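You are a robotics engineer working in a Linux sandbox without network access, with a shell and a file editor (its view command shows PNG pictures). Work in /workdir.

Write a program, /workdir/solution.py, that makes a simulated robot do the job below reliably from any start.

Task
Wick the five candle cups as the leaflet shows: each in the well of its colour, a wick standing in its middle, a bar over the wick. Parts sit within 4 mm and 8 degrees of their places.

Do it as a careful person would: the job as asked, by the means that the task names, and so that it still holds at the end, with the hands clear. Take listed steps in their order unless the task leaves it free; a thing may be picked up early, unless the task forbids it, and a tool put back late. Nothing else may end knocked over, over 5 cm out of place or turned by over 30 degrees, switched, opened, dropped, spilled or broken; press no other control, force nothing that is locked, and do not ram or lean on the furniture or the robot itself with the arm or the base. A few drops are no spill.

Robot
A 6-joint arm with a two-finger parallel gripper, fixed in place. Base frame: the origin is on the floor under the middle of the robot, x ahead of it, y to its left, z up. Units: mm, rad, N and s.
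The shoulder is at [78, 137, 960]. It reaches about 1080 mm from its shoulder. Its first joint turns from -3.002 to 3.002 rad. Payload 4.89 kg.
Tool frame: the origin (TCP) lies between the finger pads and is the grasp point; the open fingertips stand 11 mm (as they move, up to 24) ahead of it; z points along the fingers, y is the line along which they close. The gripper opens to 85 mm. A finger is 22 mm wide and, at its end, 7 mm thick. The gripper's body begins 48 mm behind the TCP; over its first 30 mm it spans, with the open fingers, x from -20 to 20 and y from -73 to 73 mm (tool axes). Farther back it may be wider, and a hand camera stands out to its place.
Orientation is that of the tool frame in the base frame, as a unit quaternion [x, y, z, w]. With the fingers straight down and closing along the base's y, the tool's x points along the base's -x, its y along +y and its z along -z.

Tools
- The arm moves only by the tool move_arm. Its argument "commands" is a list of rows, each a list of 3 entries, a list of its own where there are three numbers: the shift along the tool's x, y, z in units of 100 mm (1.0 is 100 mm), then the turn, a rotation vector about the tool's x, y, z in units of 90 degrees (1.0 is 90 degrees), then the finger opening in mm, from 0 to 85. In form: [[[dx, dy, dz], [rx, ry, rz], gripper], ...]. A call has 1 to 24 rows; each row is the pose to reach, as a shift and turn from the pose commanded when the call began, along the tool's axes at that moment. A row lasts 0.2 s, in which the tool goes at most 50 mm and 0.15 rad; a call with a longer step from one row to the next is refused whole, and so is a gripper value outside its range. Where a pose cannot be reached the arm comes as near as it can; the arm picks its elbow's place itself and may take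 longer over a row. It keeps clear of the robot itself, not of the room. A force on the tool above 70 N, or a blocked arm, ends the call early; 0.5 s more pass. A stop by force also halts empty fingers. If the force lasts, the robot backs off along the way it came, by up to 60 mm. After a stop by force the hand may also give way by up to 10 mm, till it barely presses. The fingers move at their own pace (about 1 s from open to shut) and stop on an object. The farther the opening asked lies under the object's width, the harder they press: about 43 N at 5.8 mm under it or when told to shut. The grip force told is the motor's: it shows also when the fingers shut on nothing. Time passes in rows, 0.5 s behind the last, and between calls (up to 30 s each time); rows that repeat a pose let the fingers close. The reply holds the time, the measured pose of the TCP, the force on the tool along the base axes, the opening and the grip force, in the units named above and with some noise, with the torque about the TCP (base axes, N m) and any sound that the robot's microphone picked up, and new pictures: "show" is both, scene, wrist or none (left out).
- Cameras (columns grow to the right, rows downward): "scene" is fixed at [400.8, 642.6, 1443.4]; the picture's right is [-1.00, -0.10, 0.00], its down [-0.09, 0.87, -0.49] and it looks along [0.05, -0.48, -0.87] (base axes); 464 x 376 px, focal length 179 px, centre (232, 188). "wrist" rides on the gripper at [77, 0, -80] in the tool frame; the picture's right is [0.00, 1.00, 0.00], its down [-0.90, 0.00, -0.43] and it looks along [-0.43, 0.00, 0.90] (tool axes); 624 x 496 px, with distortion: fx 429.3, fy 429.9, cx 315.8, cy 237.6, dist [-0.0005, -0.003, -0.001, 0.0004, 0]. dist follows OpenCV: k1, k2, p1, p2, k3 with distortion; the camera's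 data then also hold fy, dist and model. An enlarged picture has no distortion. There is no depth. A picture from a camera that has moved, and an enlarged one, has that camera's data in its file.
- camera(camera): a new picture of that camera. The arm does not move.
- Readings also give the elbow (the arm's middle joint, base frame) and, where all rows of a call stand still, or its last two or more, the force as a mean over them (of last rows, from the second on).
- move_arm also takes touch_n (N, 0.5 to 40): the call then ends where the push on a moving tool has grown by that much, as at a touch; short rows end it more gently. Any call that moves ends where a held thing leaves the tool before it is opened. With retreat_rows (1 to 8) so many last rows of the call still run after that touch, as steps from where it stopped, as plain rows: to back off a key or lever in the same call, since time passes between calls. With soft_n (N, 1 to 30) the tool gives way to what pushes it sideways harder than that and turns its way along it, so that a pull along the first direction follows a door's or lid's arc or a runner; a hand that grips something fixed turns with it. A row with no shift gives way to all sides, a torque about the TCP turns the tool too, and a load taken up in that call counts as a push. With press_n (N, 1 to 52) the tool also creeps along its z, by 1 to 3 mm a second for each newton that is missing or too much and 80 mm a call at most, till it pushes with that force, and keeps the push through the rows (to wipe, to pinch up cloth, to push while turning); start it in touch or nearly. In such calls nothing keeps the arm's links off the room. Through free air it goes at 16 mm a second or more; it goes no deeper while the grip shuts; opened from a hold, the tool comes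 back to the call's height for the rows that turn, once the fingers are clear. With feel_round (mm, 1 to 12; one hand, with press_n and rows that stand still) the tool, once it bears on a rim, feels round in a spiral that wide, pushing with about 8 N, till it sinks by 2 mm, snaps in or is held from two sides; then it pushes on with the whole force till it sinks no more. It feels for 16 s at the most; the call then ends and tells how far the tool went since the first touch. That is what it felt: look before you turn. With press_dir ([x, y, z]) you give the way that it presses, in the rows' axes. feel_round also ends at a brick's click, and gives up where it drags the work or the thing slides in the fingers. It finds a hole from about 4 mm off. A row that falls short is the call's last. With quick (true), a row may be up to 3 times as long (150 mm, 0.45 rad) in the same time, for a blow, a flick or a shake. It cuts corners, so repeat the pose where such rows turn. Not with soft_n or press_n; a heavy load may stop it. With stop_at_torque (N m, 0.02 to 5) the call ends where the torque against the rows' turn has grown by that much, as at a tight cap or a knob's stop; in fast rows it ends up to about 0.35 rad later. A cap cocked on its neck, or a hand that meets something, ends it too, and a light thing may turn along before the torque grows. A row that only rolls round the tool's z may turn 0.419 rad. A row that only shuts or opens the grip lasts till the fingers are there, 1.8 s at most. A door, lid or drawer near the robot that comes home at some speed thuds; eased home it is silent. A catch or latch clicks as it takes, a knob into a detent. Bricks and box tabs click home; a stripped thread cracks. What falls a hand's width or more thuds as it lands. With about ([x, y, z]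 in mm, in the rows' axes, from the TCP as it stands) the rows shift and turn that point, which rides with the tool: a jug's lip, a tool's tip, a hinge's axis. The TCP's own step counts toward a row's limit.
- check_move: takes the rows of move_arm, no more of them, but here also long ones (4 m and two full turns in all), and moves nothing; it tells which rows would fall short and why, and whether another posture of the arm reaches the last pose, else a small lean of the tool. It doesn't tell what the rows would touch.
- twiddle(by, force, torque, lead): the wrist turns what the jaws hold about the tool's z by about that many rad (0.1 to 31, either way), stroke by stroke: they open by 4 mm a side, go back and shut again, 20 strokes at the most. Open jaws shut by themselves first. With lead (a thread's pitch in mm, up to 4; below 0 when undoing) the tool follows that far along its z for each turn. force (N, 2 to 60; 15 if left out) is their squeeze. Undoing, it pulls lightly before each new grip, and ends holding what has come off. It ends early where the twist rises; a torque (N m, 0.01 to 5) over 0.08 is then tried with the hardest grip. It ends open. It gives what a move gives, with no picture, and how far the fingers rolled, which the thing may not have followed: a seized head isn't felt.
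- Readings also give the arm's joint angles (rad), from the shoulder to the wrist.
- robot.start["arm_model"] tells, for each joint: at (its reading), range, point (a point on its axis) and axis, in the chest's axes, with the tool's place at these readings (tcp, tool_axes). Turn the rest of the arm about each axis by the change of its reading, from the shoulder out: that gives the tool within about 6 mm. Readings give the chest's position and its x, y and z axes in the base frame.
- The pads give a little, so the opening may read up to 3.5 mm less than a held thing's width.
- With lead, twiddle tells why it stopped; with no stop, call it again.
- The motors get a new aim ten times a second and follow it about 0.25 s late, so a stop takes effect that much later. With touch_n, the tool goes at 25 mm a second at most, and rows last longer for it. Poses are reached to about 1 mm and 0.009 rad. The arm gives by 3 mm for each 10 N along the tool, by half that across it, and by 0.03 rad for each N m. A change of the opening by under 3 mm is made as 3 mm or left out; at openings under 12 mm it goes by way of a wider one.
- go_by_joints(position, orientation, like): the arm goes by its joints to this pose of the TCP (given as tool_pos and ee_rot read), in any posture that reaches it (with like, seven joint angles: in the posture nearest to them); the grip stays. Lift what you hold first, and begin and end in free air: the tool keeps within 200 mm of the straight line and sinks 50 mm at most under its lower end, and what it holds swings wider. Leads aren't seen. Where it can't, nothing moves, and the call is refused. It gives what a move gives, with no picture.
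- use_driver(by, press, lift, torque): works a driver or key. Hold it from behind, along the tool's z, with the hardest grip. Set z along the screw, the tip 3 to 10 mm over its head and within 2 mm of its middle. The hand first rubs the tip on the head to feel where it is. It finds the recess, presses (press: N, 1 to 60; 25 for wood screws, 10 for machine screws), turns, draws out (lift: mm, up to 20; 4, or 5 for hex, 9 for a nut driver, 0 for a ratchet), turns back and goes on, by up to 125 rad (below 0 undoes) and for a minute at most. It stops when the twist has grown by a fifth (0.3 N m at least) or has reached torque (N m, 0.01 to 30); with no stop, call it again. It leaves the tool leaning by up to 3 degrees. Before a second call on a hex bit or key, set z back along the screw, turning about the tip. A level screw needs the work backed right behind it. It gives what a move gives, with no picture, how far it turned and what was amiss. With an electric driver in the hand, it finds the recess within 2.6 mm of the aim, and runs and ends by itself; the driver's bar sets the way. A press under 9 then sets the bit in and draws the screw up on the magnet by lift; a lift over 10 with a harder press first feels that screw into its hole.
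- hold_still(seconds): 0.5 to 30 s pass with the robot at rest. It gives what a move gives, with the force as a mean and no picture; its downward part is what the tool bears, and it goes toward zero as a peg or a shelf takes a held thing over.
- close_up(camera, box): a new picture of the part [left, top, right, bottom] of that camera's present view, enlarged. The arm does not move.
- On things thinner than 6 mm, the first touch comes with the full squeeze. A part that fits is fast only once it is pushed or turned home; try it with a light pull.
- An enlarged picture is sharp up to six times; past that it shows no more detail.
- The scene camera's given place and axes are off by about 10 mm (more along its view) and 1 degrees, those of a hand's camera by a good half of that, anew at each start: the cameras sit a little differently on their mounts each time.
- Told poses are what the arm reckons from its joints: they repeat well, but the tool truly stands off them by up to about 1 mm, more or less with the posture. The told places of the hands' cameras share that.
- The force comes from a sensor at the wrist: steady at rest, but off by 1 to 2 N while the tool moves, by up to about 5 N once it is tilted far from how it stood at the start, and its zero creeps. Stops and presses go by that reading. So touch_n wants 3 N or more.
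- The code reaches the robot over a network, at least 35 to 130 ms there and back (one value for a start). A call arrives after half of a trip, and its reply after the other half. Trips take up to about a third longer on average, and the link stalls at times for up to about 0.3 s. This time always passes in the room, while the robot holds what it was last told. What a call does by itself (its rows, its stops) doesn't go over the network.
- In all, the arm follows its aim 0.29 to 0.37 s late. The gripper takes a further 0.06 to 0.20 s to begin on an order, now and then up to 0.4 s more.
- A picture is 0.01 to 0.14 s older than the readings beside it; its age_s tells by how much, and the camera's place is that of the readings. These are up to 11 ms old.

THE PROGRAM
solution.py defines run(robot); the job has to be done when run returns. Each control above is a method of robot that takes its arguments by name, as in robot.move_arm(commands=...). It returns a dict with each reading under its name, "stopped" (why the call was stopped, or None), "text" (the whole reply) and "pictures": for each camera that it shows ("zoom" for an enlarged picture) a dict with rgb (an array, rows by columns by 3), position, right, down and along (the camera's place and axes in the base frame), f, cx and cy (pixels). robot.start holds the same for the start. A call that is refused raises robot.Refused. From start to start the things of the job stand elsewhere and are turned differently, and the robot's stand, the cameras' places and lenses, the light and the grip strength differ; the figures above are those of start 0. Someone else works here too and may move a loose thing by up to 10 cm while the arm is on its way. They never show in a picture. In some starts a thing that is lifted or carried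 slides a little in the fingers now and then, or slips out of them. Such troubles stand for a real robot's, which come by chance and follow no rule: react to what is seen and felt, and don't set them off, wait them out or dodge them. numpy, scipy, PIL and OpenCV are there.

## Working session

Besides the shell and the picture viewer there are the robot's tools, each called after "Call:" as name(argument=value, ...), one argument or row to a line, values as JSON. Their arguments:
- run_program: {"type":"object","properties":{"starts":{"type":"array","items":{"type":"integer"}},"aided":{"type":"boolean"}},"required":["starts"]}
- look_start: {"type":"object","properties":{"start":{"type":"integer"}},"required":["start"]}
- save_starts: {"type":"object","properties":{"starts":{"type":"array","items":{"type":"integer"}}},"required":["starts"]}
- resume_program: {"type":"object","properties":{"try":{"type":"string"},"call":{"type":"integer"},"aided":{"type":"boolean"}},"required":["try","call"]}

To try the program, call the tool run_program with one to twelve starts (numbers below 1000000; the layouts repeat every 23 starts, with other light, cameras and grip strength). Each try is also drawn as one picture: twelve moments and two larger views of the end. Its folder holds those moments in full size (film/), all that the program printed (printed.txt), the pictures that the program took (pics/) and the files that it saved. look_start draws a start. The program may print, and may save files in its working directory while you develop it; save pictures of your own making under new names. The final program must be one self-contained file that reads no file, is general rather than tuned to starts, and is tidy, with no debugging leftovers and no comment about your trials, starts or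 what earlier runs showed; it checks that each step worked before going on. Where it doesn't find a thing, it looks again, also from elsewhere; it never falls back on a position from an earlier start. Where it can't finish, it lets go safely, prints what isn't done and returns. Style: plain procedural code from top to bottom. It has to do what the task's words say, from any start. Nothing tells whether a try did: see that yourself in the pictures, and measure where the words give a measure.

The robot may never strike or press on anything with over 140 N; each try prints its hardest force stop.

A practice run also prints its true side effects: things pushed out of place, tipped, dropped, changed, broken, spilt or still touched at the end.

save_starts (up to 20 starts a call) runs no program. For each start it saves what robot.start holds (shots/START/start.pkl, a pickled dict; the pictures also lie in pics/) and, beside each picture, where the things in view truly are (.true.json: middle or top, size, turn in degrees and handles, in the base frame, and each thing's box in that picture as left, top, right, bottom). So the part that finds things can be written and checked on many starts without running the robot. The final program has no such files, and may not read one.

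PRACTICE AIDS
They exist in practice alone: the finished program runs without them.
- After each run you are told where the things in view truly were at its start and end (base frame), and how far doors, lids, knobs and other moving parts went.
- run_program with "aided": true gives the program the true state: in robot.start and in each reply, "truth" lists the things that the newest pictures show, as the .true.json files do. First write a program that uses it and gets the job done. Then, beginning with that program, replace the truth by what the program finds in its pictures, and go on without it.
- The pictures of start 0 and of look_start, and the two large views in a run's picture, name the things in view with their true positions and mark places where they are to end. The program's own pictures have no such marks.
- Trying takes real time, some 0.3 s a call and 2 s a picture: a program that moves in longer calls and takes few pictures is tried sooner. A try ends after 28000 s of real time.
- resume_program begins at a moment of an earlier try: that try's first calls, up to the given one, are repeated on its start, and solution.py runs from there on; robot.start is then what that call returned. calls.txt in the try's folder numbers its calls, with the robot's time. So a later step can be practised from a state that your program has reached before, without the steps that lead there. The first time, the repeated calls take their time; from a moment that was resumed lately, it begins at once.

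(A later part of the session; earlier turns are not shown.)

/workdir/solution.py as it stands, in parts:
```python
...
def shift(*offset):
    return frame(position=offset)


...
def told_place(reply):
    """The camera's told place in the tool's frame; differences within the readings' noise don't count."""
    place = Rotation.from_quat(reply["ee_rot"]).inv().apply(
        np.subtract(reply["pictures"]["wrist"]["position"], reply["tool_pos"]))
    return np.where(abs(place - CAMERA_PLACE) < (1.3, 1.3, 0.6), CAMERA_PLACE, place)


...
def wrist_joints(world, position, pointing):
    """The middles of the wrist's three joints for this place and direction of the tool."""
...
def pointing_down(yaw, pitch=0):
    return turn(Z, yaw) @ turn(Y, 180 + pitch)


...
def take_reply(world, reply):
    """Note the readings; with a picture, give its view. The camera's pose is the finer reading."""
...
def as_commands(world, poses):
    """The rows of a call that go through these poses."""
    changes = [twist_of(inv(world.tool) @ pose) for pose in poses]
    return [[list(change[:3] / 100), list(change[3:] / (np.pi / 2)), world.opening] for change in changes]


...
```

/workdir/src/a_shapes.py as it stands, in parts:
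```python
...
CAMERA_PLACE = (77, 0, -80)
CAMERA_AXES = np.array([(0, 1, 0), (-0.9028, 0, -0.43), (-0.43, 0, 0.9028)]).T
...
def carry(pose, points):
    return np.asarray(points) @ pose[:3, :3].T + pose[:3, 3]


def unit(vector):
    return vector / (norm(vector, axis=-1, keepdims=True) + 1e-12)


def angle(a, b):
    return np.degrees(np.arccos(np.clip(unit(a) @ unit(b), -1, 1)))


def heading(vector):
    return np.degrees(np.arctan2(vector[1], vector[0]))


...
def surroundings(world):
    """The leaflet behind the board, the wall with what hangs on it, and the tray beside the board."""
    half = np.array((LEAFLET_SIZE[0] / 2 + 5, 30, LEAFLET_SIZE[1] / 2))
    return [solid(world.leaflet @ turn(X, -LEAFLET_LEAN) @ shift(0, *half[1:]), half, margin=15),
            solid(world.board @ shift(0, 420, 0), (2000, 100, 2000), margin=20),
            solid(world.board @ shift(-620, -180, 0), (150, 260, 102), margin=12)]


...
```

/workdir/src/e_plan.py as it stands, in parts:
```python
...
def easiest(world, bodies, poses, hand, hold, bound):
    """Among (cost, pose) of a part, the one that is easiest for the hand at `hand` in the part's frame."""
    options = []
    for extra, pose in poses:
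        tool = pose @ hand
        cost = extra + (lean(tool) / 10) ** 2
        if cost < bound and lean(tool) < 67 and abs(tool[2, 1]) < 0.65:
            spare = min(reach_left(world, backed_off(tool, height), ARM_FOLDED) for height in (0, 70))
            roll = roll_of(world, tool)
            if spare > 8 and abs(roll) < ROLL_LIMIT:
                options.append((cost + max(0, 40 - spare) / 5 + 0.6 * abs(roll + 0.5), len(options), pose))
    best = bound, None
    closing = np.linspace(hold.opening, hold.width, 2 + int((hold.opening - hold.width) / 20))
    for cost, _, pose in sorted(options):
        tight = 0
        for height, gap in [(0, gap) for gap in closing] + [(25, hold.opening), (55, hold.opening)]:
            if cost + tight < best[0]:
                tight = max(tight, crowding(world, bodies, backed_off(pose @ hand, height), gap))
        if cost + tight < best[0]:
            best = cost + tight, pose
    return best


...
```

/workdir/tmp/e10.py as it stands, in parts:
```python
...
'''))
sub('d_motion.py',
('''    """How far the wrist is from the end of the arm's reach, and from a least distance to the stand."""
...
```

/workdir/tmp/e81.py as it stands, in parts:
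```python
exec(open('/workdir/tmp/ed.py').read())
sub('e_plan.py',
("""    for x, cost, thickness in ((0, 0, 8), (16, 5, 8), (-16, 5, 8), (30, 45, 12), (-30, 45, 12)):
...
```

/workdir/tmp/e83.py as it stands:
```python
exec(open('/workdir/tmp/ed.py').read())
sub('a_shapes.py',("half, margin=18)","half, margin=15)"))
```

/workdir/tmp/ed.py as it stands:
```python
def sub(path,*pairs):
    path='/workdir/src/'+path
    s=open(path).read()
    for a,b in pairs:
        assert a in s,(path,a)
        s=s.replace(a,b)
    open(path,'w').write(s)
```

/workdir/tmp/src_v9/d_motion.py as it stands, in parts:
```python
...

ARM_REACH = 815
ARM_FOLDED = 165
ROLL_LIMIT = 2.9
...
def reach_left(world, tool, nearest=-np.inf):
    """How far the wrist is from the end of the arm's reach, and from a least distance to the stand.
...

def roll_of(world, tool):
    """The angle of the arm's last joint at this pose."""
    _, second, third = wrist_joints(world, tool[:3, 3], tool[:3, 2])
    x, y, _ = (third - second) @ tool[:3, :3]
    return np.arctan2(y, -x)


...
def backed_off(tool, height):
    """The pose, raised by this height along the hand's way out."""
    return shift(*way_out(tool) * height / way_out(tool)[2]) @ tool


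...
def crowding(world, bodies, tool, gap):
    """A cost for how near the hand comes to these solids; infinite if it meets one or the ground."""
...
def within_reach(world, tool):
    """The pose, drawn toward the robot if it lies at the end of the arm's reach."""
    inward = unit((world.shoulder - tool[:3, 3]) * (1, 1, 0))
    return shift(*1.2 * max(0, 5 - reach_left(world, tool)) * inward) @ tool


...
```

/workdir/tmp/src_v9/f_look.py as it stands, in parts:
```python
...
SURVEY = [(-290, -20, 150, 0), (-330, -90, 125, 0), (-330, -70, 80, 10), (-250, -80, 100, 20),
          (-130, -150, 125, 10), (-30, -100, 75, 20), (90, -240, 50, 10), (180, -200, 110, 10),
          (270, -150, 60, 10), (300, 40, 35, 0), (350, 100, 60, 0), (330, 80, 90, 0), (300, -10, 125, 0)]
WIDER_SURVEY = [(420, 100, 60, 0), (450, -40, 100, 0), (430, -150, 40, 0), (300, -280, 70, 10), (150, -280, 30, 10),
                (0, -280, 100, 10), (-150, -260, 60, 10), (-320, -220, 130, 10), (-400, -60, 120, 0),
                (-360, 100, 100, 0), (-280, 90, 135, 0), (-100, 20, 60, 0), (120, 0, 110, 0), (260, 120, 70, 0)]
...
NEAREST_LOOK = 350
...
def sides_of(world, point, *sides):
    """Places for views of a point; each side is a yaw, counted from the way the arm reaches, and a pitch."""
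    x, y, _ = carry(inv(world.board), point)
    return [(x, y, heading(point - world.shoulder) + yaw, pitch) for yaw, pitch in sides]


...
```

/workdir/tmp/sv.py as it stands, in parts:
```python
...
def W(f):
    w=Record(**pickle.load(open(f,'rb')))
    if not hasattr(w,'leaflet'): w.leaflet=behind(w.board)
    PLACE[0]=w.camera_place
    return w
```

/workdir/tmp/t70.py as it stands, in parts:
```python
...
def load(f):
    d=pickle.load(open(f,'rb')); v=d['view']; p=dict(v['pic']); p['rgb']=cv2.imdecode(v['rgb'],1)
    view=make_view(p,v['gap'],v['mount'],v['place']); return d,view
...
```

```bash
cd /workdir; grep -v ' stock \|parts:\|   well\|mouth vote' runs/033_start221/log.txt | cut -c1-170 | grep -B14 -A8 "place for the bar"
```

```text
 185   465s     hold bar mark 0.69 d [ 0.   0.5 -0.7] rot [-0.2 -0.1 -0.1] 
 185   465s     target cup mark 0.65 d [0.1 0.4 0. ] rot [ 0.  0. -0.] 
 185   465s      in cup: standing 0.88 leaning 0.89 tilt 2
 185   465s     target wick mark 0.88 d [-0.   0.2 -0. ] rot [0. 0. 0.] 
 187   469s   put missed 0.1 off [-0.1  0.3] force [-0.2, 0.9, 1.7] stopped in row 3: the force on the tool 
 190   474s     left bar mark 0.66 d [0.  0.2 0. ] rot [-0. -0.  0.] 
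 190   474s      in cup: standing 0.35 leaning 0.53 tilt 3
 190   474s pick bar [106.  499.2 756.1] tilt 89 -> well 4 4 cost 50 grip 66/84 lean 29 askew [ 0. -0.  0.]
 191   481s     pick bar mark 0.73 d [-0.9  0.1  0.3] rot [ 0.1  0.1 -0.4] 
 194   485s   grip missed -0.3 gap 65.9 force 26 None
 197   498s     hold bar mark 0.84 d [ 0.2 -0.1  0.3] rot [0.1 0.1 0.2] 
 197   498s     target cup mark 0.00 d [-0.6  0.  -0. ] rot [-0. -0. -0.] 
 197   498s      in cup: standing 0.00 leaning 0.00 tilt 4
 197   498s     target wick mark 0.00 d [-0.6 -0.2 -0. ] rot [ 0.  0. -0.] 
 197   498s TROUBLE [296.5 691.2 881.5] the place for the bar isn't as it was
 203   515s     hold bar mark 0.85 d [ 0.1 -0.  -0. ] rot [ 0.1 -0.1  0.1] 
 203   515s     target cup mark 0.74 d [-0.5  0.3 -0. ] rot [-0. -0. -0.] 
 203   515s      in cup: standing 0.00 leaning 0.00 tilt 4
 203   515s     target wick mark 0.00 d [-0.5 -0.  -0. ] rot [ 0.  0. -0.] 
 203   515s TROUBLE [296.4 691.3 880.8] the place for the bar isn't as it was
 208   539s     hold bar mark 0.93 d [-0.1  0.   0.5] rot [-0.5  0.2 -0.1] 
 214   554s pick bar [106.4 504.2 754.9] tilt 17 -> well 4 4 cost 7 grip 66/84 lean 2 askew [-0.  0.  0.]
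 215   570s     pick bar mark 0.78 d [-0.2 -1.5 -0.2] rot [-17.4  -1.1  -0.3] 
 215   570s pick bar [106.2 502.7 754.7] tilt 0 -> well 4 4 cost 0 grip 16/34 lean 0 askew [0. 0. 0.]
 216   576s     pick bar mark 0.76 d [ 0.1 -0.1 -0. ] rot [-0.   0.1  0.5] 
 219   579s   grip missed -0.1 gap 15.9 force 17 None
 220   584s     hold bar mark 0.68 d [-0.  -0.1  0.2] rot [ 0.6 -0.4  0.3] 
 220   584s     target cup mark 0.71 d [-0.2 -0.1  0. ] rot [ 0.  0. -0.] 
```

```bash
cd /workdir; sed -n 1,44p src/f_look.py; echo ...; sed -n 86,201p src/f_look.py;  grep -v ' stock \|in cup\|   well\|mouth vote' runs/033_start276/log.txt | cut -c1-200 | sed -n 76,100p
```

```text
# ---------------------------------------------------------------- looking around

# Places on the board to look at (x, y), each with the hand's yaw and pitch.
SURVEY = [(-290, -20, 150, 0), (-330, -90, 125, 0), (-330, -70, 80, 10), (-250, -80, 100, 20),
          (-130, -150, 125, 10), (-30, -100, 75, 20), (90, -240, 50, 10), (180, -200, 110, 10),
          (270, -150, 60, 10), (300, 40, 35, 0), (350, 100, 60, 0), (330, 80, 90, 0), (300, -10, 125, 0)]
WIDER_SURVEY = [(420, 100, 60, 0), (450, -40, 100, 0), (430, -150, 40, 0), (300, -280, 70, 10), (150, -280, 30, 10),
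                (0, -280, 100, 10), (-150, -260, 60, 10), (-320, -220, 130, 10), (-400, -60, 120, 0),
                (-360, 100, 100, 0), (-280, 90, 135, 0), (-100, 20, 60, 0), (120, 0, 110, 0), (260, 120, 70, 0)]
JIG_VIEWS = [(-70, 100, 130, 0), (70, 100, 125, 0), (70, 100, 50, 0), (-70, 100, 55, 0)]
NEAREST_LOOK = 350


def hide_held(world, view):
    """Mark the pixels that the held part covers."""
    if world.held and world.held.kind != "wick":
        pixels = project(view, carry(view.tool @ world.in_hand, EDGES[world.held.kind][:, :3]))
        cover = cv2.fillConvexPoly(np.zeros_like(view.free), cv2.convexHull(np.int32(pixels)), 1)
        view.free = view.free & (1 - cv2.dilate(cover, np.ones((7, 7), np.uint8)))


def look(world, places, away=350, height=10):
    """Views of places on the board, past what is held; the hand leans as it must to get there."""
    views, sight = [], CAMERA_PLACE + CAMERA_AXES @ (0.35 * away if world.held else 0, 0, away)
    if not world.held:
        world.opening = 85
    for x, y, yaw, pitch in places:
        target = shift(*carry(world.board, (x, y, height)))
        for leaning in sorted(range(pitch - 50, 41, 10), key=lambda leaning: abs(leaning - pitch)):
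            tool = target @ pointing_down(yaw, leaning) @ shift(*-sight)
            if (reach_left(world, tool) > 20 and norm((tool[:3, 3] - world.shoulder)[:2]) > NEAREST_LOOK
                    and abs(roll_of(world, tool)) < ROLL_LIMIT
                    and crowding(world, surroundings(world), tool, 85) < np.inf):
                try:
                    views.append(travel(world, aloft(world, tool)))
                    hide_held(world, views[-1])
                except Trouble as trouble:
                    print(f"Leaving out a view: {trouble}")
                    back_off(world)
                break
    return views


...
                part.pose = pose @ inv(world.jig) @ part.pose
        world.jig = pose


def judge(world, views, part):
    """A known part's pose and score in these views; None if they don't show enough of its place.

    A wick under a bar doesn't show well in any.
    """
    near = views_of(views, part.pose[:3, 3])
    showing = [view for view in screened(near, obstacles(world, part), part.pose[:3, 3])
               if agreement(view, part.kind, part.pose) is not None]
    if len(showing) < 2 or (part.kind == "wick" and is_covered(world, part)):
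        return None
    return refit(world, near, part, part.pose, least=2)


def take_stock(world, views, well=None):
    """Bring the list of parts up to date; those in their seats only at a well that the views were taken of."""
    if len(views) < 2:
        return
    update_jig(world, views)
    for kind in KINDS:
        elsewhere = [seated(world, kind, other) for other in ALL_WELLS if other != well]
        for part in [part for part in world.parts if part.kind == kind and not among(part, elsewhere)]:
            seen = judge(world, views, part)
            if seen:
                log('stock', kind, part.pose[:3, 3], '->', seen[0][:3, 3], 'tilt %.1f mark %.2f' % (angle(seen[0][:3, 2], Z), seen[1])) #D
                part.pose, part.mark = seen
                if part.mark < ACCEPT[kind]:
                    forget(world, part)
        if sum(part.kind == kind and part.failures < 3 for part in world.parts + [world.held] if part) < len(WELLS):
            add_parts(world, views, kind)
    dbg_stock(world, views) #D


def sides_of(world, point, *sides):
    """Places for views of a point; each side is a yaw, counted from the way the arm reaches, and a pitch."""
    x, y, _ = carry(inv(world.board), point)
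    return [(x, y, heading(point - world.shoulder) + yaw, pitch) for yaw, pitch in sides]


def look_for_mouth(world, cup):
    """Look along a lying cup from both ends, to tell its mouth from its base."""
    x, y, _ = carry(inv(world.board), cup.pose[:3, 3])
    views = look(world, [(x, y, heading(way * cup.pose[:3, 2]), -15) for way in (1, -1)], away=280, height=25)
    cup.pose = refit(world, views, cup, cup.pose)[0] if views else cup.pose


def close_views(world, well):
    """Views of a well from close by, which show the floor of its cup."""
    places = sides_of(world, seat(world, "cup", well)[:3, 3], (-60, 10), (0, 10), (60, 10))
    return look(world, places, away=230, height=55)


def inspect(world, well):
    """Take stock of a well from close by."""
    log('INSPECT', well) #D
    take_stock(world, close_views(world, well), well)


def in_doubt(world, views, well):
    """Whether these views speak against a part that is thought to sit rightly at a well."""
    for part in filter(None, [seated(world, kind, well) for kind in KINDS]):
        seen = judge(world, views, part)
        log('  well', well, part.kind, seen and (seen[0][:3, 3] - seat(world, part.kind, well)[:3, 3], 'tilt %.1f mark %.2f' % (angle(seen[0][:3, 2], Z), seen[1]))) #D
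        if seen and (seen[1] < 0.55 or not sits_rightly(part.kind, seen[0], seat(world, part.kind, well))):
            return True
    return False


def look_around(world, point):
    """Take stock of what lies around a point, and of the wells near it."""
    views = look(world, sides_of(world, point, (-40, 0), (0, 10), (40, 0)))
    take_stock(world, views)
    for well in ALL_WELLS:
        apart = level_distance(shift(*point), seat(world, "cup", well))
        if apart < 40 or (apart < 120 and in_doubt(world, views, well)):
            inspect(world, well)


def look_at_jig(world):
    """Check that all that has been seated is still in its place."""
    views = look(world, JIG_VIEWS, away=290, height=70)
    take_stock(world, views)
    for well in ALL_WELLS:
        if in_doubt(world, views, well):
            inspect(world, well)


def find_workplace(world):
    """Find the jig, the board, the leaflet and the parts, and how the camera sits on the hand."""
    for x, y in ((170, 480), (400, 420), (-60, 480), (170, 600), (170, 330)):
        tool = shift(*world.shoulder + (x, y, 150)) @ pointing_down(90, 5)
        first = move_freely(world, swing(world, world.tool, tool), picture=True)
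        jig = spot_jig(first)
        if jig is None:
            continue
        world.jig, world.board = jig, facing_robot(jig) @ shift(0, -100, -JIG_SIZE[2])
        world.leaflet = behind(world.board)
        views = [first] + look(world, [(0, 60, 30, 0), (0, 60, 150, 0)])
        world.mount, world.jig = calibrate(views, jig)
        if score(views, "jig", world.jig) < 0.5:
            world.mount = np.eye(4)
            continue
        world.board = find_board(views, world.jig)
        world.leaflet = find_leaflet(views, world.board)
        views += look(world, SURVEY)
        world.mount, world.jig = calibrate(views, world.jig)
        world.board = find_board(views, world.jig)
        world.colours = label_colours(views, world.jig)
        log('jig', world.jig[:3, 3], heading(world.jig[:3, 0]), 'board', world.board[:3, 3], heading(world.board[:3, 0]), 'mount', world.mount[:3, 3], 'leaflet', (inv(world.board) @ world.leaflet)[:3, 3]) #D
        take_stock(world, views)
        return
    raise Trouble("the jig isn't found")

  99   232s SHORT rm can: row 1 (row 1: the arm would meet the robot's body; short by 11.0 mm and 0.105 rad) [125.7, 364.5, 995.3]
  99   234s   LAG 154.9 16.7
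  99   234s TROUBLE [124.9 364.2 995.4] the arm falls short
 101   235s SHORT rm can: row 1 (row 1: the arm would meet the robot's body; short by 7.0 mm and 0.105 rad) [125.7, 364.5, 995.6]
 101   236s   LAG 83.1 1.8
 104   240s SHORT rm can: row 7 (row 7: the arm would meet the robot's body; short by 6.0 mm and 0.07 rad) [126.4, 364.1, 997.5]
 104   242s   LAG 12.3 2.2
 122   285s parts: w(719,461,788 t0 0.79) w(644,456,788 t0 0.79) w(674,511,788 t0 0.77) w(602,502,788 t0 0.77) w(517,384,779 t0 0.72) b(653,670,762 t0 0.71) b(653,581,762 t0 0.73) b(637,709,754 t0 0.6
 122   285s pick cup [ 74.9 344.5 767.4] tilt 0 -> well 1 1 cost 0 grip 52/70 lean 0 askew [0. 0. 0.]
 123   298s     pick cup mark 0.72 d [-0.1 -0.1  0. ] rot [0. 0. 0.] 
 126   303s   grip missed 0.3 gap 50.4 force 16 None
 127   308s     hold cup mark 0.74 d [ 0.3  0.4 -1.6] rot [0.5 0.  0. ] 
 127   308s     jig jig mark 0.90 d [ 0.2 -0.1 -0. ] rot [0. 0. 0.] 
 129   311s   put missed -1.2 off [0.  0.2] force [1.7, 0.1, 3.1] None
 132   317s     left cup mark 0.80 d [ 0.3 -0.   0. ] rot [ 0.  0. -0.] 
 136   328s parts: w(719,461,788 t0 0.79) w(644,456,788 t0 0.79) w(674,511,788 t0 0.77) w(602,502,788 t0 0.77) w(517,384,779 t0 0.72) b(653,670,761 t0 0.64) b(653,581,762 t0 0.73) b(637,711,753 t18 0.
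 136   328s pick wick [603.  502.9 788.9] tilt 0 -> well 0 0 cost 0 grip 3/21 lean 0 askew [0. 0. 0.]
 137   332s     pick wick mark 0.84 d [0.3 0.1 0. ] rot [0. 0. 0.] 
 140   336s   grip missed -0.2 gap 3.2 force 22 None
 141   340s     hold wick mark 0.83 d [ 0.  -0.3  0. ] rot [-0.1  0.1 -0. ] 
 141   340s     target cup mark 0.72 d [-0.2 -0.8  0. ] rot [ 0. -0.  0.] 
 143   345s   put missed 1.7 off [0.2 0.2] force [0.6, 0.1, -0.3] stopped in row 4: the force on the tool 
 144   346s   slid off [-0.4 -0.9 -0.1] force [0.6, -0.7, -1.3] None
 147   351s     left wick mark 0.80 d [-0.6 -0.6 -0. ] rot [ 0.  0. -0.] 
 147   351s pick wick [674.  511.9 788.9] tilt 0 -> well 1 1 cost 0 grip 3/21 lean 0 askew [0. 0. 0.]
```

```bash
cd /workdir; grep -h "SHORT" runs/0[23]*/log.txt | sed 's/.*(row [0-9]*: //' | cut -d';' -f1 | sort | uniq -c; grep -c "robot's body" runs/0[123]*/log.txt | grep -v ':0'; grep "robot's body" runs/0[123]*/log.txt | grep -v start276 | sed 's/SHORT.*body;//' | head -20; sed -n 28,36p runs/033_start276/calls.txt | cut -c1-300; python - <<'E'
import pickle,glob
s=pickle.load(open(sorted(glob.glob('/workdir/shots/*/start.pkl'))[0],'rb'))
for k,v in s['arm_model'].items(): print(k,v)
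E
```

```text
      6 joint 3 at its end (1 is at the shoulder)
    193 the arm would meet the robot's body
runs/017_start88/log.txt:7
runs/019_start11/log.txt:3
runs/019_start15/log.txt:12
runs/019_start4/log.txt:7
runs/019_start5/log.txt:7
runs/021_start10/log.txt:2
runs/021_start12/log.txt:8
runs/021_start14/log.txt:14
runs/021_start16/log.txt:5
runs/021_start18/log.txt:119
runs/021_start20/log.txt:3
runs/021_start6/log.txt:1
runs/021_start9/log.txt:18
runs/023_start20/log.txt:1
runs/023_start9/log.txt:1
runs/024_start111/log.txt:3
runs/031_start165/log.txt:1
runs/033_start276/log.txt:17
runs/017_start88/log.txt: 278   728s  short by 9.0 mm and 0.087 rad) [210.6, 287.9, 1004.2]
runs/017_start88/log.txt: 279   729s  short by 39.0 mm and 0.035 rad) [210.6, 287.9, 1004.1]
runs/017_start88/log.txt: 280   730s  short by 20.0 mm and 0.07 rad) [210.7, 287.9, 1004.2]
runs/017_start88/log.txt: 281   731s  short by 42.0 mm and 0.122 rad) [210.7, 287.9, 1004.2]
runs/017_start88/log.txt: 282   732s  short by 43.0 mm and 0.122 rad) [210.6, 287.9, 1004.2]
runs/017_start88/log.txt: 283   733s  short by 20.0 mm and 0.087 rad) [210.7, 287.9, 1004.2]
runs/017_start88/log.txt: 284   734s  short by 39.0 mm and 0.07 rad) [210.7, 287.9, 1004.2]
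runs/019_start11/log.txt: 249   692s  short by 10.0 mm and 0.017 rad) [174.4, 484.0, 789.6]
runs/019_start11/log.txt: 250   693s  short by 18.0 mm and 0.0 rad) [174.6, 483.7, 793.1]
runs/019_start11/log.txt: 251   694s  short by 41.0 mm and 0.0 rad) [174.7, 484.0, 794.1]
runs/019_start15/log.txt: 195   560s  short by 17.0 mm and 0.07 rad) [238.9, 277.0, 1004.3]
runs/019_start15/log.txt: 196   562s  short by 42.0 mm and 0.07 rad) [239.0, 277.1, 1004.2]
runs/019_start15/log.txt: 197   563s  short by 39.0 mm and 0.052 rad) [239.0, 277.0, 1004.2]
runs/019_start15/log.txt: 198   564s  short by 41.0 mm and 0.035 rad) [238.6, 277.6, 1004.1]
runs/019_start15/log.txt: 292   931s  short by 18.0 mm and 0.07 rad) [240.0, 276.5, 1004.4]
runs/019_start15/log.txt: 293   932s  short by 42.0 mm and 0.07 rad) [240.2, 276.5, 1004.3]
runs/019_start15/log.txt: 294   933s  short by 39.0 mm and 0.052 rad) [240.1, 276.5, 1004.3]
runs/019_start15/log.txt: 295   934s  short by 43.0 mm and 0.052 rad) [240.2, 276.5, 1004.3]
runs/019_start15/log.txt: 389  1307s  short by 18.0 mm and 0.07 rad) [240.3, 276.4, 1004.5]
runs/019_start15/log.txt: 390  1308s  short by 42.0 mm and 0.07 rad) [240.4, 276.5, 1004.5]
28 101.4 s move_arm
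29 103.6 s move_arm
30 104.6 s move_arm
31 106.8 s move_arm
32 109.0 s move_arm
33 110.0 s move_arm
34 112.9 s move_arm
35 113.1 s check_move
36 115.3 s move_arm
at [-0.13212, -0.00436, 0.0, 1.77465, 1.76994, 1.57202, -0.13212]
range [[-2.96706, 2.96706], [-1.65806, 1.95477], [0.0, 0.0], [0.03491, 2.86234], [-1.15192, 4.76475], [-2.96706, 2.96706], [-3.05433, 3.05433]]
point [[60.0, 0.0, 0.0], [78.2, 136.8, 0.0], [78.2, 136.8, 0.0], [59.1, 7.2, 425.0], [440.0, -43.4, 347.3], [456.7, 82.5, 347.3], [555.8, 69.2, 247.3]]
axis [[0.0, 0.0, 1.0], [0.1317, 0.9913, 0.0], [0.0, 0.0, 0.0], [0.1317, 0.9913, 0.0], [-0.1317, -0.9913, 0.0], [-0.9913, 0.1317, 0.0003], [-0.0004, -0.0012, -1.0]]
slides [False, False, False, False, False, False, False]
tcp [555.7, 69.0, 105.3]
tool_axes [[-1.0, -0.0001, 0.0004], [-0.0001, 1.0, -0.0012], [-0.0004, -0.0012, -1.0]]
```

View /workdir/runs/033_start276/film.png

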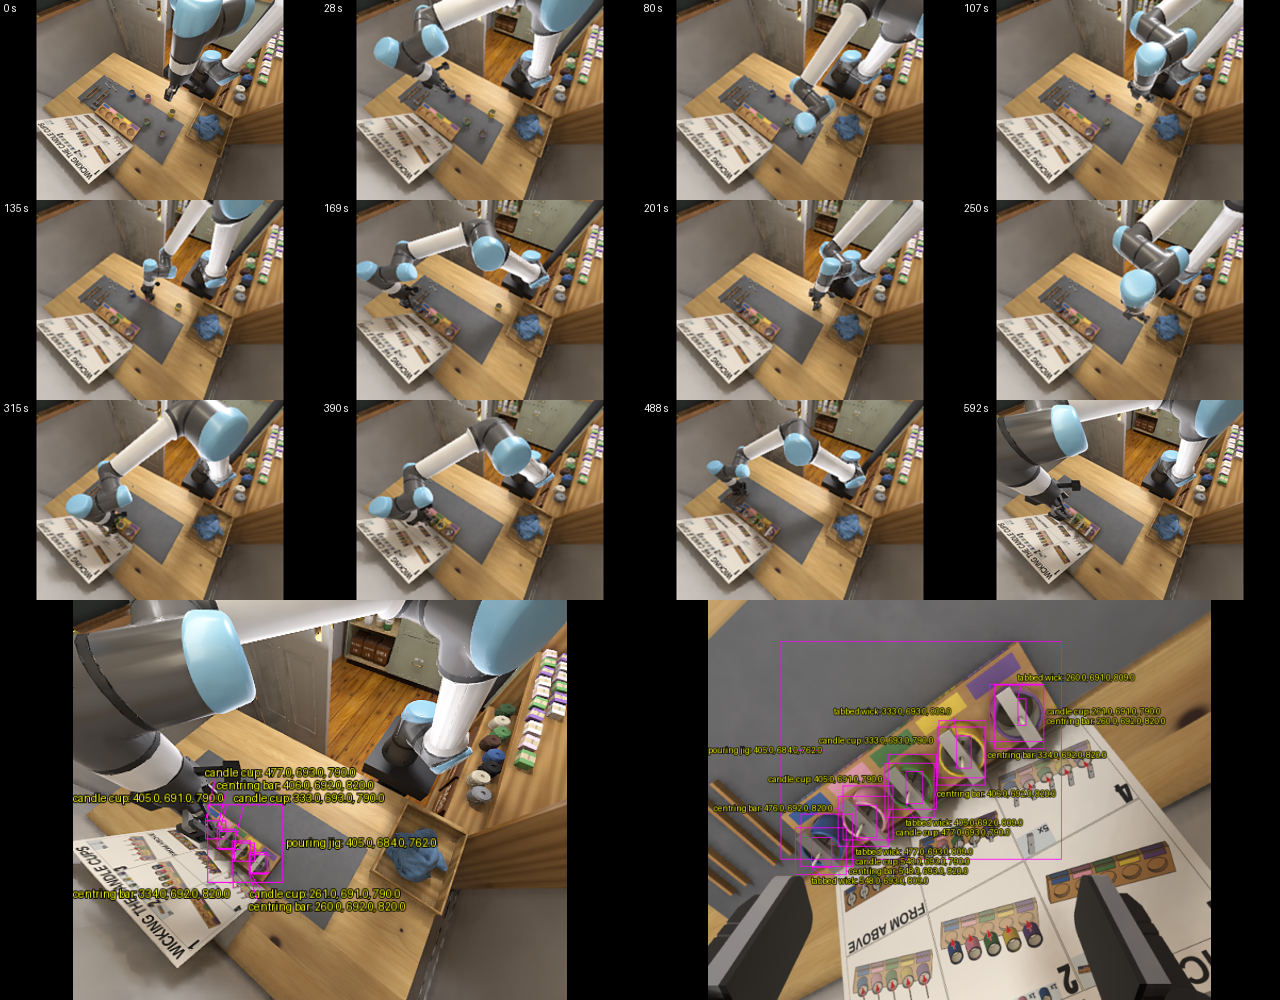

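```bash
cd /workdir; cp solution.py tmp/solution_dev033.py; python - <<'E'
import glob
src=''.join(open(f).read() for f in sorted(glob.glob('/workdir/src/[a-d]_*.py')))
src+='''
import re
def log(*a,**k): pass
def elev(world, tool):
    w = wrist_joints(world, tool[:3, 3], tool[:3, 2])[0] - world.shoulder
    d = norm(w)
    return np.degrees(np.arctan2(w[2], norm(w[:2])) + np.arccos((425**2 + d*d - 392.2**2) / (2*425*d)))
def run(robot):
    start = robot.start
    shoulder = np.add(start["chest position"], start["arm_model"]["point"][0])
    world = Record(robot=robot, shoulder=shoulder, camera_place=told_place(start), mount=np.eye(4), offset=np.zeros(3), opening=85, parts=[], held=None)
    take_reply(world, start)
    f = open('log.txt', 'w')
    print('scene', start['pictures']['scene']['position'], 'shoulder', shoulder, file=f)
    for z in (-75, 40):
        line = []
        for b in range(30, 141, 10):
            ds = [600] + list(range(460, 239, -10))
            poses = [shift(*shoulder + (d*np.cos(np.radians(b)), d*np.sin(np.radians(b)), z)) @ pointing_down(b) for d in ds]
            t = robot.check_move(commands=as_commands(world, poses))["text"]
            if b == 90 and z == 40: print(t[:600], file=open('text.txt', 'w'))
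            m = re.search(r'[Rr]ows? (\\d+)', t) if 'would fall short' in t else None
            line.append('%d:%s' % (b, '-' if not m else '%d/%.0f' % (ds[int(m.group(1)) - 1], elev(world, poses[int(m.group(1)) - 1]))))
        print(z, ' '.join(line), file=f)
    f.close()
'''
open('/workdir/solution.py','w').write(src)
E
```

```text
(no output)
```

Call:
run_program(
  starts=[276,0,88,15,165,18],
)

```text
start 276: the program ran to its end; ended at 2 s after 24 calls; force stops 0; side effects: none; picture: runs/034_start276/film.png
truly, at the start (base frame, mm): pouring jig middle [405.0, 684.0, 762.0], turned 0.0 degrees; candle cup middle [72.0, 578.0, 776.0], turned -108.0 degrees; tabbed wick middle [518.0, 384.0, 780.0], turned 133.0 degrees; centring bar middle [654.0, 581.0, 763.0], turned 0.0 degrees; candle cup middle [94.0, 417.0, 773.0], turned -155.0 degrees; tabbed wick middle [645.0, 457.0, 789.0], turned 0.0 degrees; centring bar middle [755.0, 570.0, 763.0], turned 0.0 degrees; candle cup middle [210.0, 570.0, 776.0], turned 0.0 degrees; centring bar middle [639.0, 709.0, 755.0], turned 5.0 degrees; candle cup middle [318.0, 415.0, 772.0], turned 144.0 degrees; tabbed wick middle [604.0, 503.0, 789.0], turned -145.0 degrees; centring bar middle [764.0, 715.0, 753.0], turned -106.0 degrees; candle cup middle [449.0, 454.0, 776.0], turned -80.0 degrees; tabbed wick middle [675.0, 512.0, 789.0], turned 0.0 degrees; centring bar middle [655.0, 670.0, 763.0], turned 0.0 degrees; blue t-shirt middle [-172.0, 360.0, 777.0], its own corners (two of the hem, then the upper outer ends) [[-130.0, 342.0, 748.0], [-196.0, 347.0, 747.0], [-263.0, 343.0, 747.0], [-117.0, 404.0, 747.0]], the middle of its top edge [-211.0, 371.0, 782.0], 20% lying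 open
truly, at the end (base frame, mm): pouring jig middle [405.0, 684.0, 762.0], turned 0.0 degrees; candle cup middle [72.0, 578.0, 776.0], turned -108.0 degrees; tabbed wick middle [518.0, 384.0, 780.0], turned 133.0 degrees; centring bar middle [654.0, 581.0, 763.0], turned 0.0 degrees; candle cup middle [94.0, 417.0, 773.0], turned -155.0 degrees; tabbed wick middle [645.0, 457.0, 789.0], turned 0.0 degrees; centring bar middle [755.0, 570.0, 763.0], turned 0.0 degrees; candle cup middle [210.0, 570.0, 776.0], turned 0.0 degrees; centring bar middle [639.0, 709.0, 755.0], turned 5.0 degrees; candle cup middle [318.0, 415.0, 772.0], turned 144.0 degrees; tabbed wick middle [604.0, 503.0, 789.0], turned -145.0 degrees; centring bar middle [764.0, 715.0, 753.0], turned -106.0 degrees; candle cup middle [449.0, 454.0, 776.0], turned -80.0 degrees; tabbed wick middle [675.0, 512.0, 789.0], turned 0.0 degrees; centring bar middle [655.0, 670.0, 763.0], turned 0.0 degrees; blue t-shirt middle [-172.0, 360.0, 777.0], its own corners (two of the hem, then the upper outer ends) [[-130.0, 342.0, 748.0], [-196.0, 347.0, 747.0], [-263.0, 343.0, 747.0], [-117.0, 404.0, 747.0]], the middle of its top edge [-211.0, 371.0, 782.0], 20% lying open

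start 0: the program ran to its end; ended at 3 s after 24 calls; force stops 0; side effects: none; picture: runs/034_start0/film.png
truly, at the start (base frame, mm): pouring jig middle [405.0, 684.0, 762.0], turned 0.0 degrees; candle cup middle [72.0, 578.0, 776.0], turned -108.0 degrees; centring bar middle [654.0, 581.0, 763.0], turned 0.0 degrees; candle cup middle [94.0, 417.0, 773.0], turned -155.0 degrees; tabbed wick middle [645.0, 457.0, 789.0], turned 0.0 degrees; centring bar middle [755.0, 570.0, 763.0], turned 0.0 degrees; candle cup middle [210.0, 570.0, 776.0], turned 0.0 degrees; centring bar middle [639.0, 709.0, 755.0], turned 5.0 degrees; candle cup middle [318.0, 415.0, 772.0], turned 144.0 degrees; tabbed wick middle [604.0, 503.0, 789.0], turned -145.0 degrees; centring bar middle [764.0, 715.0, 753.0], turned -106.0 degrees; candle cup middle [449.0, 454.0, 776.0], turned -80.0 degrees; tabbed wick middle [675.0, 512.0, 789.0], turned 0.0 degrees; centring bar middle [655.0, 670.0, 763.0], turned 0.0 degrees
truly, at the end (base frame, mm): pouring jig middle [405.0, 684.0, 762.0], turned 0.0 degrees; candle cup middle [72.0, 578.0, 776.0], turned -108.0 degrees; centring bar middle [654.0, 581.0, 763.0], turned 0.0 degrees; candle cup middle [94.0, 417.0, 773.0], turned -155.0 degrees; tabbed wick middle [645.0, 457.0, 789.0], turned 0.0 degrees; centring bar middle [755.0, 570.0, 763.0], turned 0.0 degrees; candle cup middle [210.0, 570.0, 776.0], turned 0.0 degrees; centring bar middle [639.0, 709.0, 755.0], turned 5.0 degrees; candle cup middle [318.0, 415.0, 772.0], turned 144.0 degrees; tabbed wick middle [604.0, 503.0, 789.0], turned -145.0 degrees; centring bar middle [764.0, 715.0, 753.0], turned -106.0 degrees; candle cup middle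 [449.0, 454.0, 776.0], turned -80.0 degrees; tabbed wick middle [675.0, 512.0, 789.0], turned 0.0 degrees; centring bar middle [655.0, 670.0, 763.0], turned 0.0 degrees

start 88: the program ran to its end; ended at 2 s after 24 calls; force stops 0; side effects: none; picture: runs/034_start88/film.png
truly, at the start (base frame, mm): pouring jig middle [105.0, 684.0, 762.0], turned 0.0 degrees; candle cup middle [-204.0, 600.0, 776.0], turned 97.0 degrees; centring bar middle [355.0, 570.0, 763.0], turned 0.0 degrees; candle cup middle [145.0, 473.0, 776.0], turned 16.0 degrees; centring bar middle [455.0, 570.0, 763.0], turned 0.0 degrees; candle cup middle [-283.0, 514.0, 776.0], turned -131.0 degrees; centring bar middle [355.0, 620.0, 763.0], turned 0.0 degrees; candle cup middle [-18.0, 567.0, 776.0], turned -88.0 degrees; centring bar middle [483.0, 701.0, 761.0], turned -143.0 degrees; candle cup middle [54.0, 421.0, 773.0], turned 38.0 degrees; centring bar middle [397.0, 680.0, 755.0], turned -80.0 degrees
truly, at the end (base frame, mm): pouring jig middle [105.0, 684.0, 762.0], turned 0.0 degrees; candle cup middle [-204.0, 600.0, 776.0], turned 97.0 degrees; centring bar middle [355.0, 570.0, 763.0], turned 0.0 degrees; candle cup middle [145.0, 473.0, 776.0], turned 16.0 degrees; centring bar middle [455.0, 570.0, 763.0], turned 0.0 degrees; candle cup middle [-283.0, 514.0, 776.0], turned -131.0 degrees; centring bar middle [355.0, 620.0, 763.0], turned 0.0 degrees; candle cup middle [-18.0, 567.0, 776.0], turned -88.0 degrees; centring bar middle [483.0, 701.0, 761.0], turned -143.0 degrees; candle cup middle [54.0, 421.0, 773.0], turned 38.0 degrees; centring bar middle [397.0, 680.0, 755.0], turned -80.0 degrees

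start 15: the program ran to its end; ended at 3 s after 24 calls; force stops 0; side effects: none; picture: runs/034_start15/film.png
truly, at the start (base frame, mm): pouring jig middle [255.0, 684.0, 762.0], turned 0.0 degrees; candle cup middle [-124.0, 571.0, 776.0], turned 68.0 degrees; tabbed wick middle [469.0, 382.0, 780.0], turned -104.0 degrees; centring bar middle [480.0, 561.0, 762.0], turned -148.0 degrees; candle cup middle [139.0, 559.0, 776.0], turned -137.0 degrees; tabbed wick middle [495.0, 457.0, 789.0], turned 0.0 degrees; centring bar middle [605.0, 570.0, 763.0], turned 0.0 degrees; candle cup middle [60.0, 570.0, 776.0], turned 0.0 degrees; tabbed wick middle [555.0, 457.0, 789.0], turned 0.0 degrees; centring bar middle [576.0, 717.0, 755.0], turned 23.0 degrees; candle cup middle [-95.0, 441.0, 776.0], turned -95.0 degrees; tabbed wick middle [465.0, 512.0, 789.0], turned 0.0 degrees; centring bar middle [605.0, 620.0, 763.0], turned 0.0 degrees; candle cup middle [-32.0, 553.0, 776.0], turned -94.0 degrees; tabbed wick middle [525.0, 512.0, 789.0], turned 0.0 degrees; centring bar middle [571.0, 667.0, 761.0], turned 164.0 degrees
truly, at the end (base frame, mm): pouring jig middle [255.0, 684.0, 762.0], turned 0.0 degrees; candle cup middle [-124.0, 571.0, 776.0], turned 68.0 degrees; tabbed wick middle [469.0, 382.0, 780.0], turned -104.0 degrees; centring bar middle [480.0, 561.0, 762.0], turned -148.0 degrees; candle cup middle [139.0, 559.0, 776.0], turned -137.0 degrees; tabbed wick middle [495.0, 457.0, 789.0], turned 0.0 degrees; centring bar middle [605.0, 570.0, 763.0], turned 0.0 degrees; candle cup middle [60.0, 570.0, 776.0], turned 0.0 degrees; tabbed wick middle [555.0, 457.0, 789.0], turned 0.0 degrees; centring bar middle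 [576.0, 717.0, 755.0], turned 23.0 degrees; candle cup middle [-95.0, 441.0, 776.0], turned -95.0 degrees; tabbed wick middle [465.0, 512.0, 789.0], turned 0.0 degrees; centring bar middle [605.0, 620.0, 763.0], turned 0.0 degrees; candle cup middle [-32.0, 553.0, 776.0], turned -94.0 degrees; tabbed wick middle [525.0, 512.0, 789.0], turned 0.0 degrees; centring bar middle [571.0, 667.0, 761.0], turned 164.0 degrees

start 165: the program ran to its end; ended at 1 s after 24 calls; force stops 0; side effects: none; picture: runs/034_start165/film.png
truly, at the start (base frame, mm): pouring jig middle [186.0, 674.0, 762.0], turned 0.0 degrees; candle cup middle [-80.0, 467.0, 776.0], turned 3.0 degrees; tabbed wick middle [345.0, 433.0, 789.0], turned -43.0 degrees; centring bar middle [436.0, 560.0, 763.0], turned 0.0 degrees; candle cup middle [-192.0, 429.0, 776.0], turned 125.0 degrees; tabbed wick middle [426.0, 447.0, 789.0], turned 0.0 degrees; centring bar middle [536.0, 560.0, 763.0], turned 0.0 degrees; candle cup middle [218.0, 445.0, 776.0], turned 172.0 degrees; tabbed wick middle [486.0, 447.0, 789.0], turned 0.0 degrees; centring bar middle [436.0, 610.0, 763.0], turned 0.0 degrees; candle cup middle [-180.0, 606.0, 776.0], turned -104.0 degrees; tabbed wick middle [396.0, 502.0, 789.0], turned 0.0 degrees; centring bar middle [573.0, 673.0, 755.0], turned 100.0 degrees; candle cup middle [-9.0, 563.0, 776.0], turned 129.0 degrees; tabbed wick middle [456.0, 502.0, 789.0], turned 0.0 degrees; centring bar middle [497.0, 713.0, 755.0], turned -147.0 degrees
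truly, at the end (base frame, mm): pouring jig middle [186.0, 674.0, 762.0], turned 0.0 degrees; candle cup middle [-80.0, 467.0, 776.0], turned 3.0 degrees; tabbed wick middle [345.0, 433.0, 789.0], turned -43.0 degrees; centring bar middle [436.0, 560.0, 763.0], turned 0.0 degrees; candle cup middle [-192.0, 429.0, 776.0], turned 125.0 degrees; tabbed wick middle [426.0, 447.0, 789.0], turned 0.0 degrees; centring bar middle [536.0, 560.0, 763.0], turned 0.0 degrees; candle cup middle [218.0, 445.0, 776.0], turned 172.0 degrees; tabbed wick middle [486.0, 447.0, 789.0], turned 0.0 degrees; centring bar middle [436.0, 610.0, 763.0], turned 0.0 degrees; candle cup middle [-180.0, 606.0, 776.0], turned -104.0 degrees; tabbed wick middle [396.0, 502.0, 789.0], turned 0.0 degrees; centring bar middle [573.0, 673.0, 755.0], turned 100.0 degrees; candle cup middle [-9.0, 563.0, 776.0], turned 129.0 degrees; tabbed wick middle [456.0, 502.0, 789.0], turned 0.0 degrees; centring bar middle [497.0, 713.0, 755.0], turned -147.0 degrees

start 18: the program ran to its end; ended at 1 s after 24 calls; force stops 0; side effects: none; picture: runs/034_start18/film.png
truly, at the start (base frame, mm): pouring jig middle [255.0, 684.0, 762.0], turned 0.0 degrees; candle cup middle [17.0, 580.0, 776.0], turned 94.0 degrees; tabbed wick middle [419.0, 462.0, 789.0], turned 60.0 degrees; centring bar middle [505.0, 570.0, 763.0], turned 0.0 degrees; candle cup middle [114.0, 536.0, 776.0], turned -111.0 degrees; tabbed wick middle [495.0, 457.0, 789.0], turned 0.0 degrees; centring bar middle [631.0, 596.0, 762.0], turned 38.0 degrees; candle cup middle [240.0, 515.0, 776.0], turned -115.0 degrees; tabbed wick middle [555.0, 457.0, 789.0], turned 0.0 degrees; centring bar middle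 [527.0, 726.0, 753.0], turned 144.0 degrees; candle cup middle [-39.0, 422.0, 774.0], turned 19.0 degrees; tabbed wick middle [465.0, 512.0, 789.0], turned 0.0 degrees; centring bar middle [597.0, 723.0, 753.0], turned -125.0 degrees; candle cup middle [-114.0, 523.0, 776.0], turned -129.0 degrees; tabbed wick middle [525.0, 512.0, 789.0], turned 0.0 degrees; centring bar middle [505.0, 670.0, 763.0], turned 0.0 degrees
truly, at the end (base frame, mm): pouring jig middle [255.0, 684.0, 762.0], turned 0.0 degrees; candle cup middle [17.0, 580.0, 776.0], turned 94.0 degrees; tabbed wick middle [419.0, 462.0, 789.0], turned 60.0 degrees; centring bar middle [505.0, 570.0, 763.0], turned 0.0 degrees; candle cup middle [114.0, 536.0, 776.0], turned -111.0 degrees; tabbed wick middle [495.0, 457.0, 789.0], turned 0.0 degrees; centring bar middle [631.0, 596.0, 762.0], turned 38.0 degrees; candle cup middle [240.0, 515.0, 776.0], turned -115.0 degrees; tabbed wick middle [555.0, 457.0, 789.0], turned 0.0 degrees; centring bar middle [527.0, 726.0, 753.0], turned 144.0 degrees; candle cup middle [-39.0, 422.0, 774.0], turned 19.0 degrees; tabbed wick middle [465.0, 512.0, 789.0], turned 0.0 degrees; centring bar middle [597.0, 723.0, 753.0], turned -125.0 degrees; candle cup middle [-114.0, 523.0, 776.0], turned -129.0 degrees; tabbed wick middle [525.0, 512.0, 789.0], turned 0.0 degrees; centring bar middle [505.0, 670.0, 763.0], turned 0.0 degrees
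```

```bash
cd /workdir; cp tmp/solution_dev033.py solution.py; for d in runs/034_*; do echo $d; cat $d/log.txt; done; cat runs/034_start276/text.txt
```

```text
runs/034_start0
scene [ 400.8  642.6 1443.4] shoulder [ 59.9   0.  959.9]
-75 30:- 40:- 50:- 60:- 70:310/108 80:310/108 90:310/108 100:330/104 110:600/67 120:600/67 130:600/67 140:600/67
40 30:- 40:- 50:- 60:350/111 70:370/107 80:370/107 90:370/107 100:390/104 110:600/74 120:600/74 130:600/74 140:600/74
runs/034_start15
scene [  52.   648.2 1281.9] shoulder [ 6.0e+01 -1.0e-01  9.6e+02]
-75 30:- 40:- 50:- 60:- 70:300/110 80:310/108 90:310/108 100:320/106 110:340/102 120:370/97 130:400/93 140:600/67
40 30:- 40:- 50:- 60:350/111 70:370/107 80:370/107 90:370/107 100:390/104 110:410/101 120:440/96 130:460/93 140:600/74
runs/034_start165
scene [ 394.9  502.7 1281.7] shoulder [ 60.1   0.  960. ]
-75 30:- 40:- 50:- 60:- 70:300/110 80:310/108 90:310/108 100:330/104 110:340/102 120:370/97 130:400/93 140:600/67
40 30:- 40:- 50:- 60:350/111 70:370/107 80:370/107 90:370/107 100:390/104 110:410/101 120:440/96 130:460/93 140:600/74
runs/034_start18
scene [ 220.6  647.1 1441.8] shoulder [ 6.010e+01 -1.000e-01  9.599e+02]
-75 30:- 40:- 50:- 60:- 70:300/110 80:310/108 90:310/108 100:320/106 110:340/102 120:370/97 130:400/93 140:600/67
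40 30:- 40:- 50:- 60:350/111 70:370/107 80:370/107 90:370/107 100:390/104 110:410/101 120:440/96 130:460/93 140:600/74
runs/034_start276
scene [  53.8  644.5 1443.2] shoulder [ 59.9   0.  960.1]
-75 30:- 40:- 50:- 60:- 70:300/110 80:310/108 90:310/108 100:330/104 110:340/102 120:370/97 130:400/93 140:600/67
40 30:- 40:- 50:- 60:350/111 70:370/107 80:370/107 90:370/107 100:390/104 110:410/101 120:440/96 130:460/93 140:600/74
runs/034_start88
scene [ 402.2  643.5 1442.3] shoulder [ 6.01e+01 -2.00e-01  9.60e+02]
-75 30:- 40:- 50:- 60:- 70:310/108 80:310/108 90:310/108 100:330/104 110:340/102 120:370/97 130:600/67 140:600/67
40 30:- 40:- 50:- 60:350/111 70:370/107 80:370/107 90:370/107 100:390/104 110:410/101 120:600/74 130:600/74 140:600/74
would fall short: row 11, 12, 13, 14, 15, 16, 17, 18, 19, 20, 21, 22, 23, 24 (row 11: the arm would meet the robot's body; short by 8.0 mm and 0.0 rad; no clear posture reaches the last pose from here; it does with the tool turned by [0.367, 0.367, 0.0] rad about the base axes)
```

```bash
cd /workdir; cat > tmp/e85.py <<'E'
exec(open('/workdir/tmp/ed.py').read())
sub('d_motion.py',
("""ARM_REACH = 815
""","""UPPER_ARM, FOREARM = 425, 392
ARM_REACH = 815
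"""),
('''def roll_of(world, tool):''','''def room_behind(world, tool):
    """About how much nearer the hand may come before the upper arm leans back against the robot's post."""
    wrist = wrist_joints(world, tool[:3, 3], tool[:3, 2])[0] - world.shoulder
    cosine = (UPPER_ARM ** 2 + wrist @ wrist - FOREARM ** 2) / (2 * UPPER_ARM * norm(wrist))
    leaning_back = np.degrees(np.arccos(min(cosine, 1))) - angle(wrist, Z)
    return 7 * (np.interp(heading(wrist), (70, 140), (14.5, -9)) - leaning_back)


def roll_of(world, tool):'''),
('''    """The pose, drawn toward the robot if it lies at the end of the arm's reach."""
    inward = unit((world.shoulder - tool[:3, 3]) * (1, 1, 0))
    return shift(*1.2 * max(0, 5 - reach_left(world, tool)) * inward) @ tool
''','''    """The pose, drawn in if it lies at the end of the arm's reach, or pushed out if it lies too near."""
    inward = unit((world.shoulder - tool[:3, 3]) * (1, 1, 0))
    way = 1.2 * max(0, 5 - reach_left(world, tool)) - max(0, 5 - room_behind(world, tool))
    return shift(*way * inward) @ tool
'''))
sub('e_plan.py',
("""            if spare > 8 and abs(roll) < ROLL_LIMIT:
""","""            if spare > 8 and abs(roll) < ROLL_LIMIT and room_behind(world, backed_off(tool, 70)) > 0:
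"""))
sub('f_look.py',
("""NEAREST_LOOK = 350
""",""),
("""            if (reach_left(world, tool) > 20 and norm((tool[:3, 3] - world.shoulder)[:2]) > NEAREST_LOOK
                    and abs(roll_of(world, tool)) < ROLL_LIMIT
""","""            if (reach_left(world, tool, ARM_FOLDED) > 20 and room_behind(world, tool) > 5
                    and abs(roll_of(world, tool)) < ROLL_LIMIT
"""),
("(170, 600), (170, 330)):","(170, 600), (300, 350)):"))
E
python tmp/e85.py; cat > tmp/t86.py <<'E'
exec(open('/workdir/tmp/sv.py').read())
w=W('/workdir/runs/033_start276/s0016.pkl'); w.held=None; w.opening=85
print('blocked first rows (want <0):')
for z,rows in ((-75,((70,300),(80,310),(90,310),(100,330),(110,340),(120,370),(130,400))),(40,((60,350),(70,370),(80,370),(90,370),(100,390),(110,410),(120,440),(130,460)))):
    out=[]
    for b,d in rows:
        t=shift(*w.shoulder+(d*np.cos(np.radians(b)),d*np.sin(np.radians(b)),z))@pointing_down(b)
        t2=shift(*w.shoulder+((d-50)*np.cos(np.radians(b)),(d-50)*np.sin(np.radians(b)),z))@pointing_down(b)
        out.append('%d: %.0f (pushed from -50: %.0f)'%(b,room_behind(w,t),room_behind(w,within_reach(w,t2))))
    print(z,*out,sep=' | ')
# which views are available, old against new, in all layouts
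def chosen(w,places,new,away=350,height=10):
    res=[]; sight=CAMERA_PLACE+CAMERA_AXES@(0,0,away)
    for x,y,yaw,pitch in places:
        target=shift(*carry(w.board,(x,y,height))); got=None
        for l in sorted(range(pitch-50,41,10),key=lambda l:abs(l-pitch)):
            tool=target@pointing_down(yaw,l)@shift(*-sight)
            ok=(reach_left(w,tool,ARM_FOLDED)>20 and room_behind(w,tool)>5) if new else (reach_left(w,tool)>20 and norm((tool[:3,3]-w.shoulder)[:2])>350)
            if ok and abs(roll_of(w,tool))<ROLL_LIMIT and crowding(w,surroundings(w),tool,85)<np.inf: got=(l,round(room_behind(w,tool))); break
        res.append(got)
    return res
seen=set()
for run in sorted(glob.glob('/workdir/runs/0[23]*_start*'))[::-1]:
    s=int(run.split('start')[1])%23
    fs=sorted(glob.glob(run+'/s0*.pkl'))
    if s in seen or not fs: continue
    w=W(fs[0]); seen.add(s); w.held=None
    for name,pl in (('S',SURVEY),('W',WIDER_SURVEY)):
        a,b=chosen(w,pl,0),chosen(w,pl,1)
        d=[(k,x,y) for k,(x,y) in enumerate(zip(a,b)) if x!=y]
        if d: print(s,name,d)
    for p in w.parts:
        pl=sides_of(w,p.pose[:3,3],(-40,0),(0,10),(40,0))
        b=chosen(w,pl,1)
        if sum(x is not None for x in b)<3: print(s,'around',p.kind,p.pose[:3,3].round(),b)
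E
python tmp/t86.py
```

```text
blocked first rows (want <0):
-75 | 70: -41 (pushed from -50: 68) | 80: -26 (pushed from -50: 57) | 90: -26 (pushed from -50: 57) | 100: -12 (pushed from -50: 23) | 110: -24 (pushed from -50: 18) | 120: -16 (pushed from -50: 9) | 130: -11 (pushed from -50: 3)
40 | 60: -44 (pushed from -50: 31) | 70: -20 (pushed from -50: 23) | 80: -20 (pushed from -50: 23) | 90: -20 (pushed from -50: 21) | 100: -20 (pushed from -50: 7) | 110: -24 (pushed from -50: 5) | 120: -19 (pushed from -50: 2) | 130: -24 (pushed from -50: 0)
14 W [(5, (30, 97), (20, 11)), (7, (10, -14), (20, 61))]
9 W [(5, (30, 116), (20, 34)), (6, (30, 110), (20, 24)), (7, (10, -36), (20, 36))]
6 W [(5, (30, 113), (20, 31)), (6, (30, 107), (20, 21)), (7, (10, -38), (20, 34))]
19 W [(5, (30, 97), (20, 11)), (6, (20, 3), (30, 88)), (7, (10, -13), (20, 62))]
15 W [(6, (30, 118), (20, 29)), (7, (10, -42), (20, 26))]
3 W [(5, (30, 115), (20, 32)), (6, (30, 109), (20, 22)), (7, (10, -37), (20, 35))]
16 W [(6, (30, 107), (20, 17))]
12 W [(6, (30, 119), (20, 31)), (7, (10, -41), (20, 27))]
4 W [(5, (30, 101), (20, 16)), (6, (30, 97), (20, 11)), (7, (10, -43), (20, 31))]
2 W [(7, (10, 0), (20, 68))]
18 W [(6, (30, 120), (20, 31)), (7, (10, -40), (20, 28))]
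11 W [(5, (40, 167), (30, 87)), (7, (10, -38), (20, 38))]
5 W [(5, (30, 115), (20, 33)), (6, (30, 109), (20, 23)), (7, (10, -36), (20, 36))]
```

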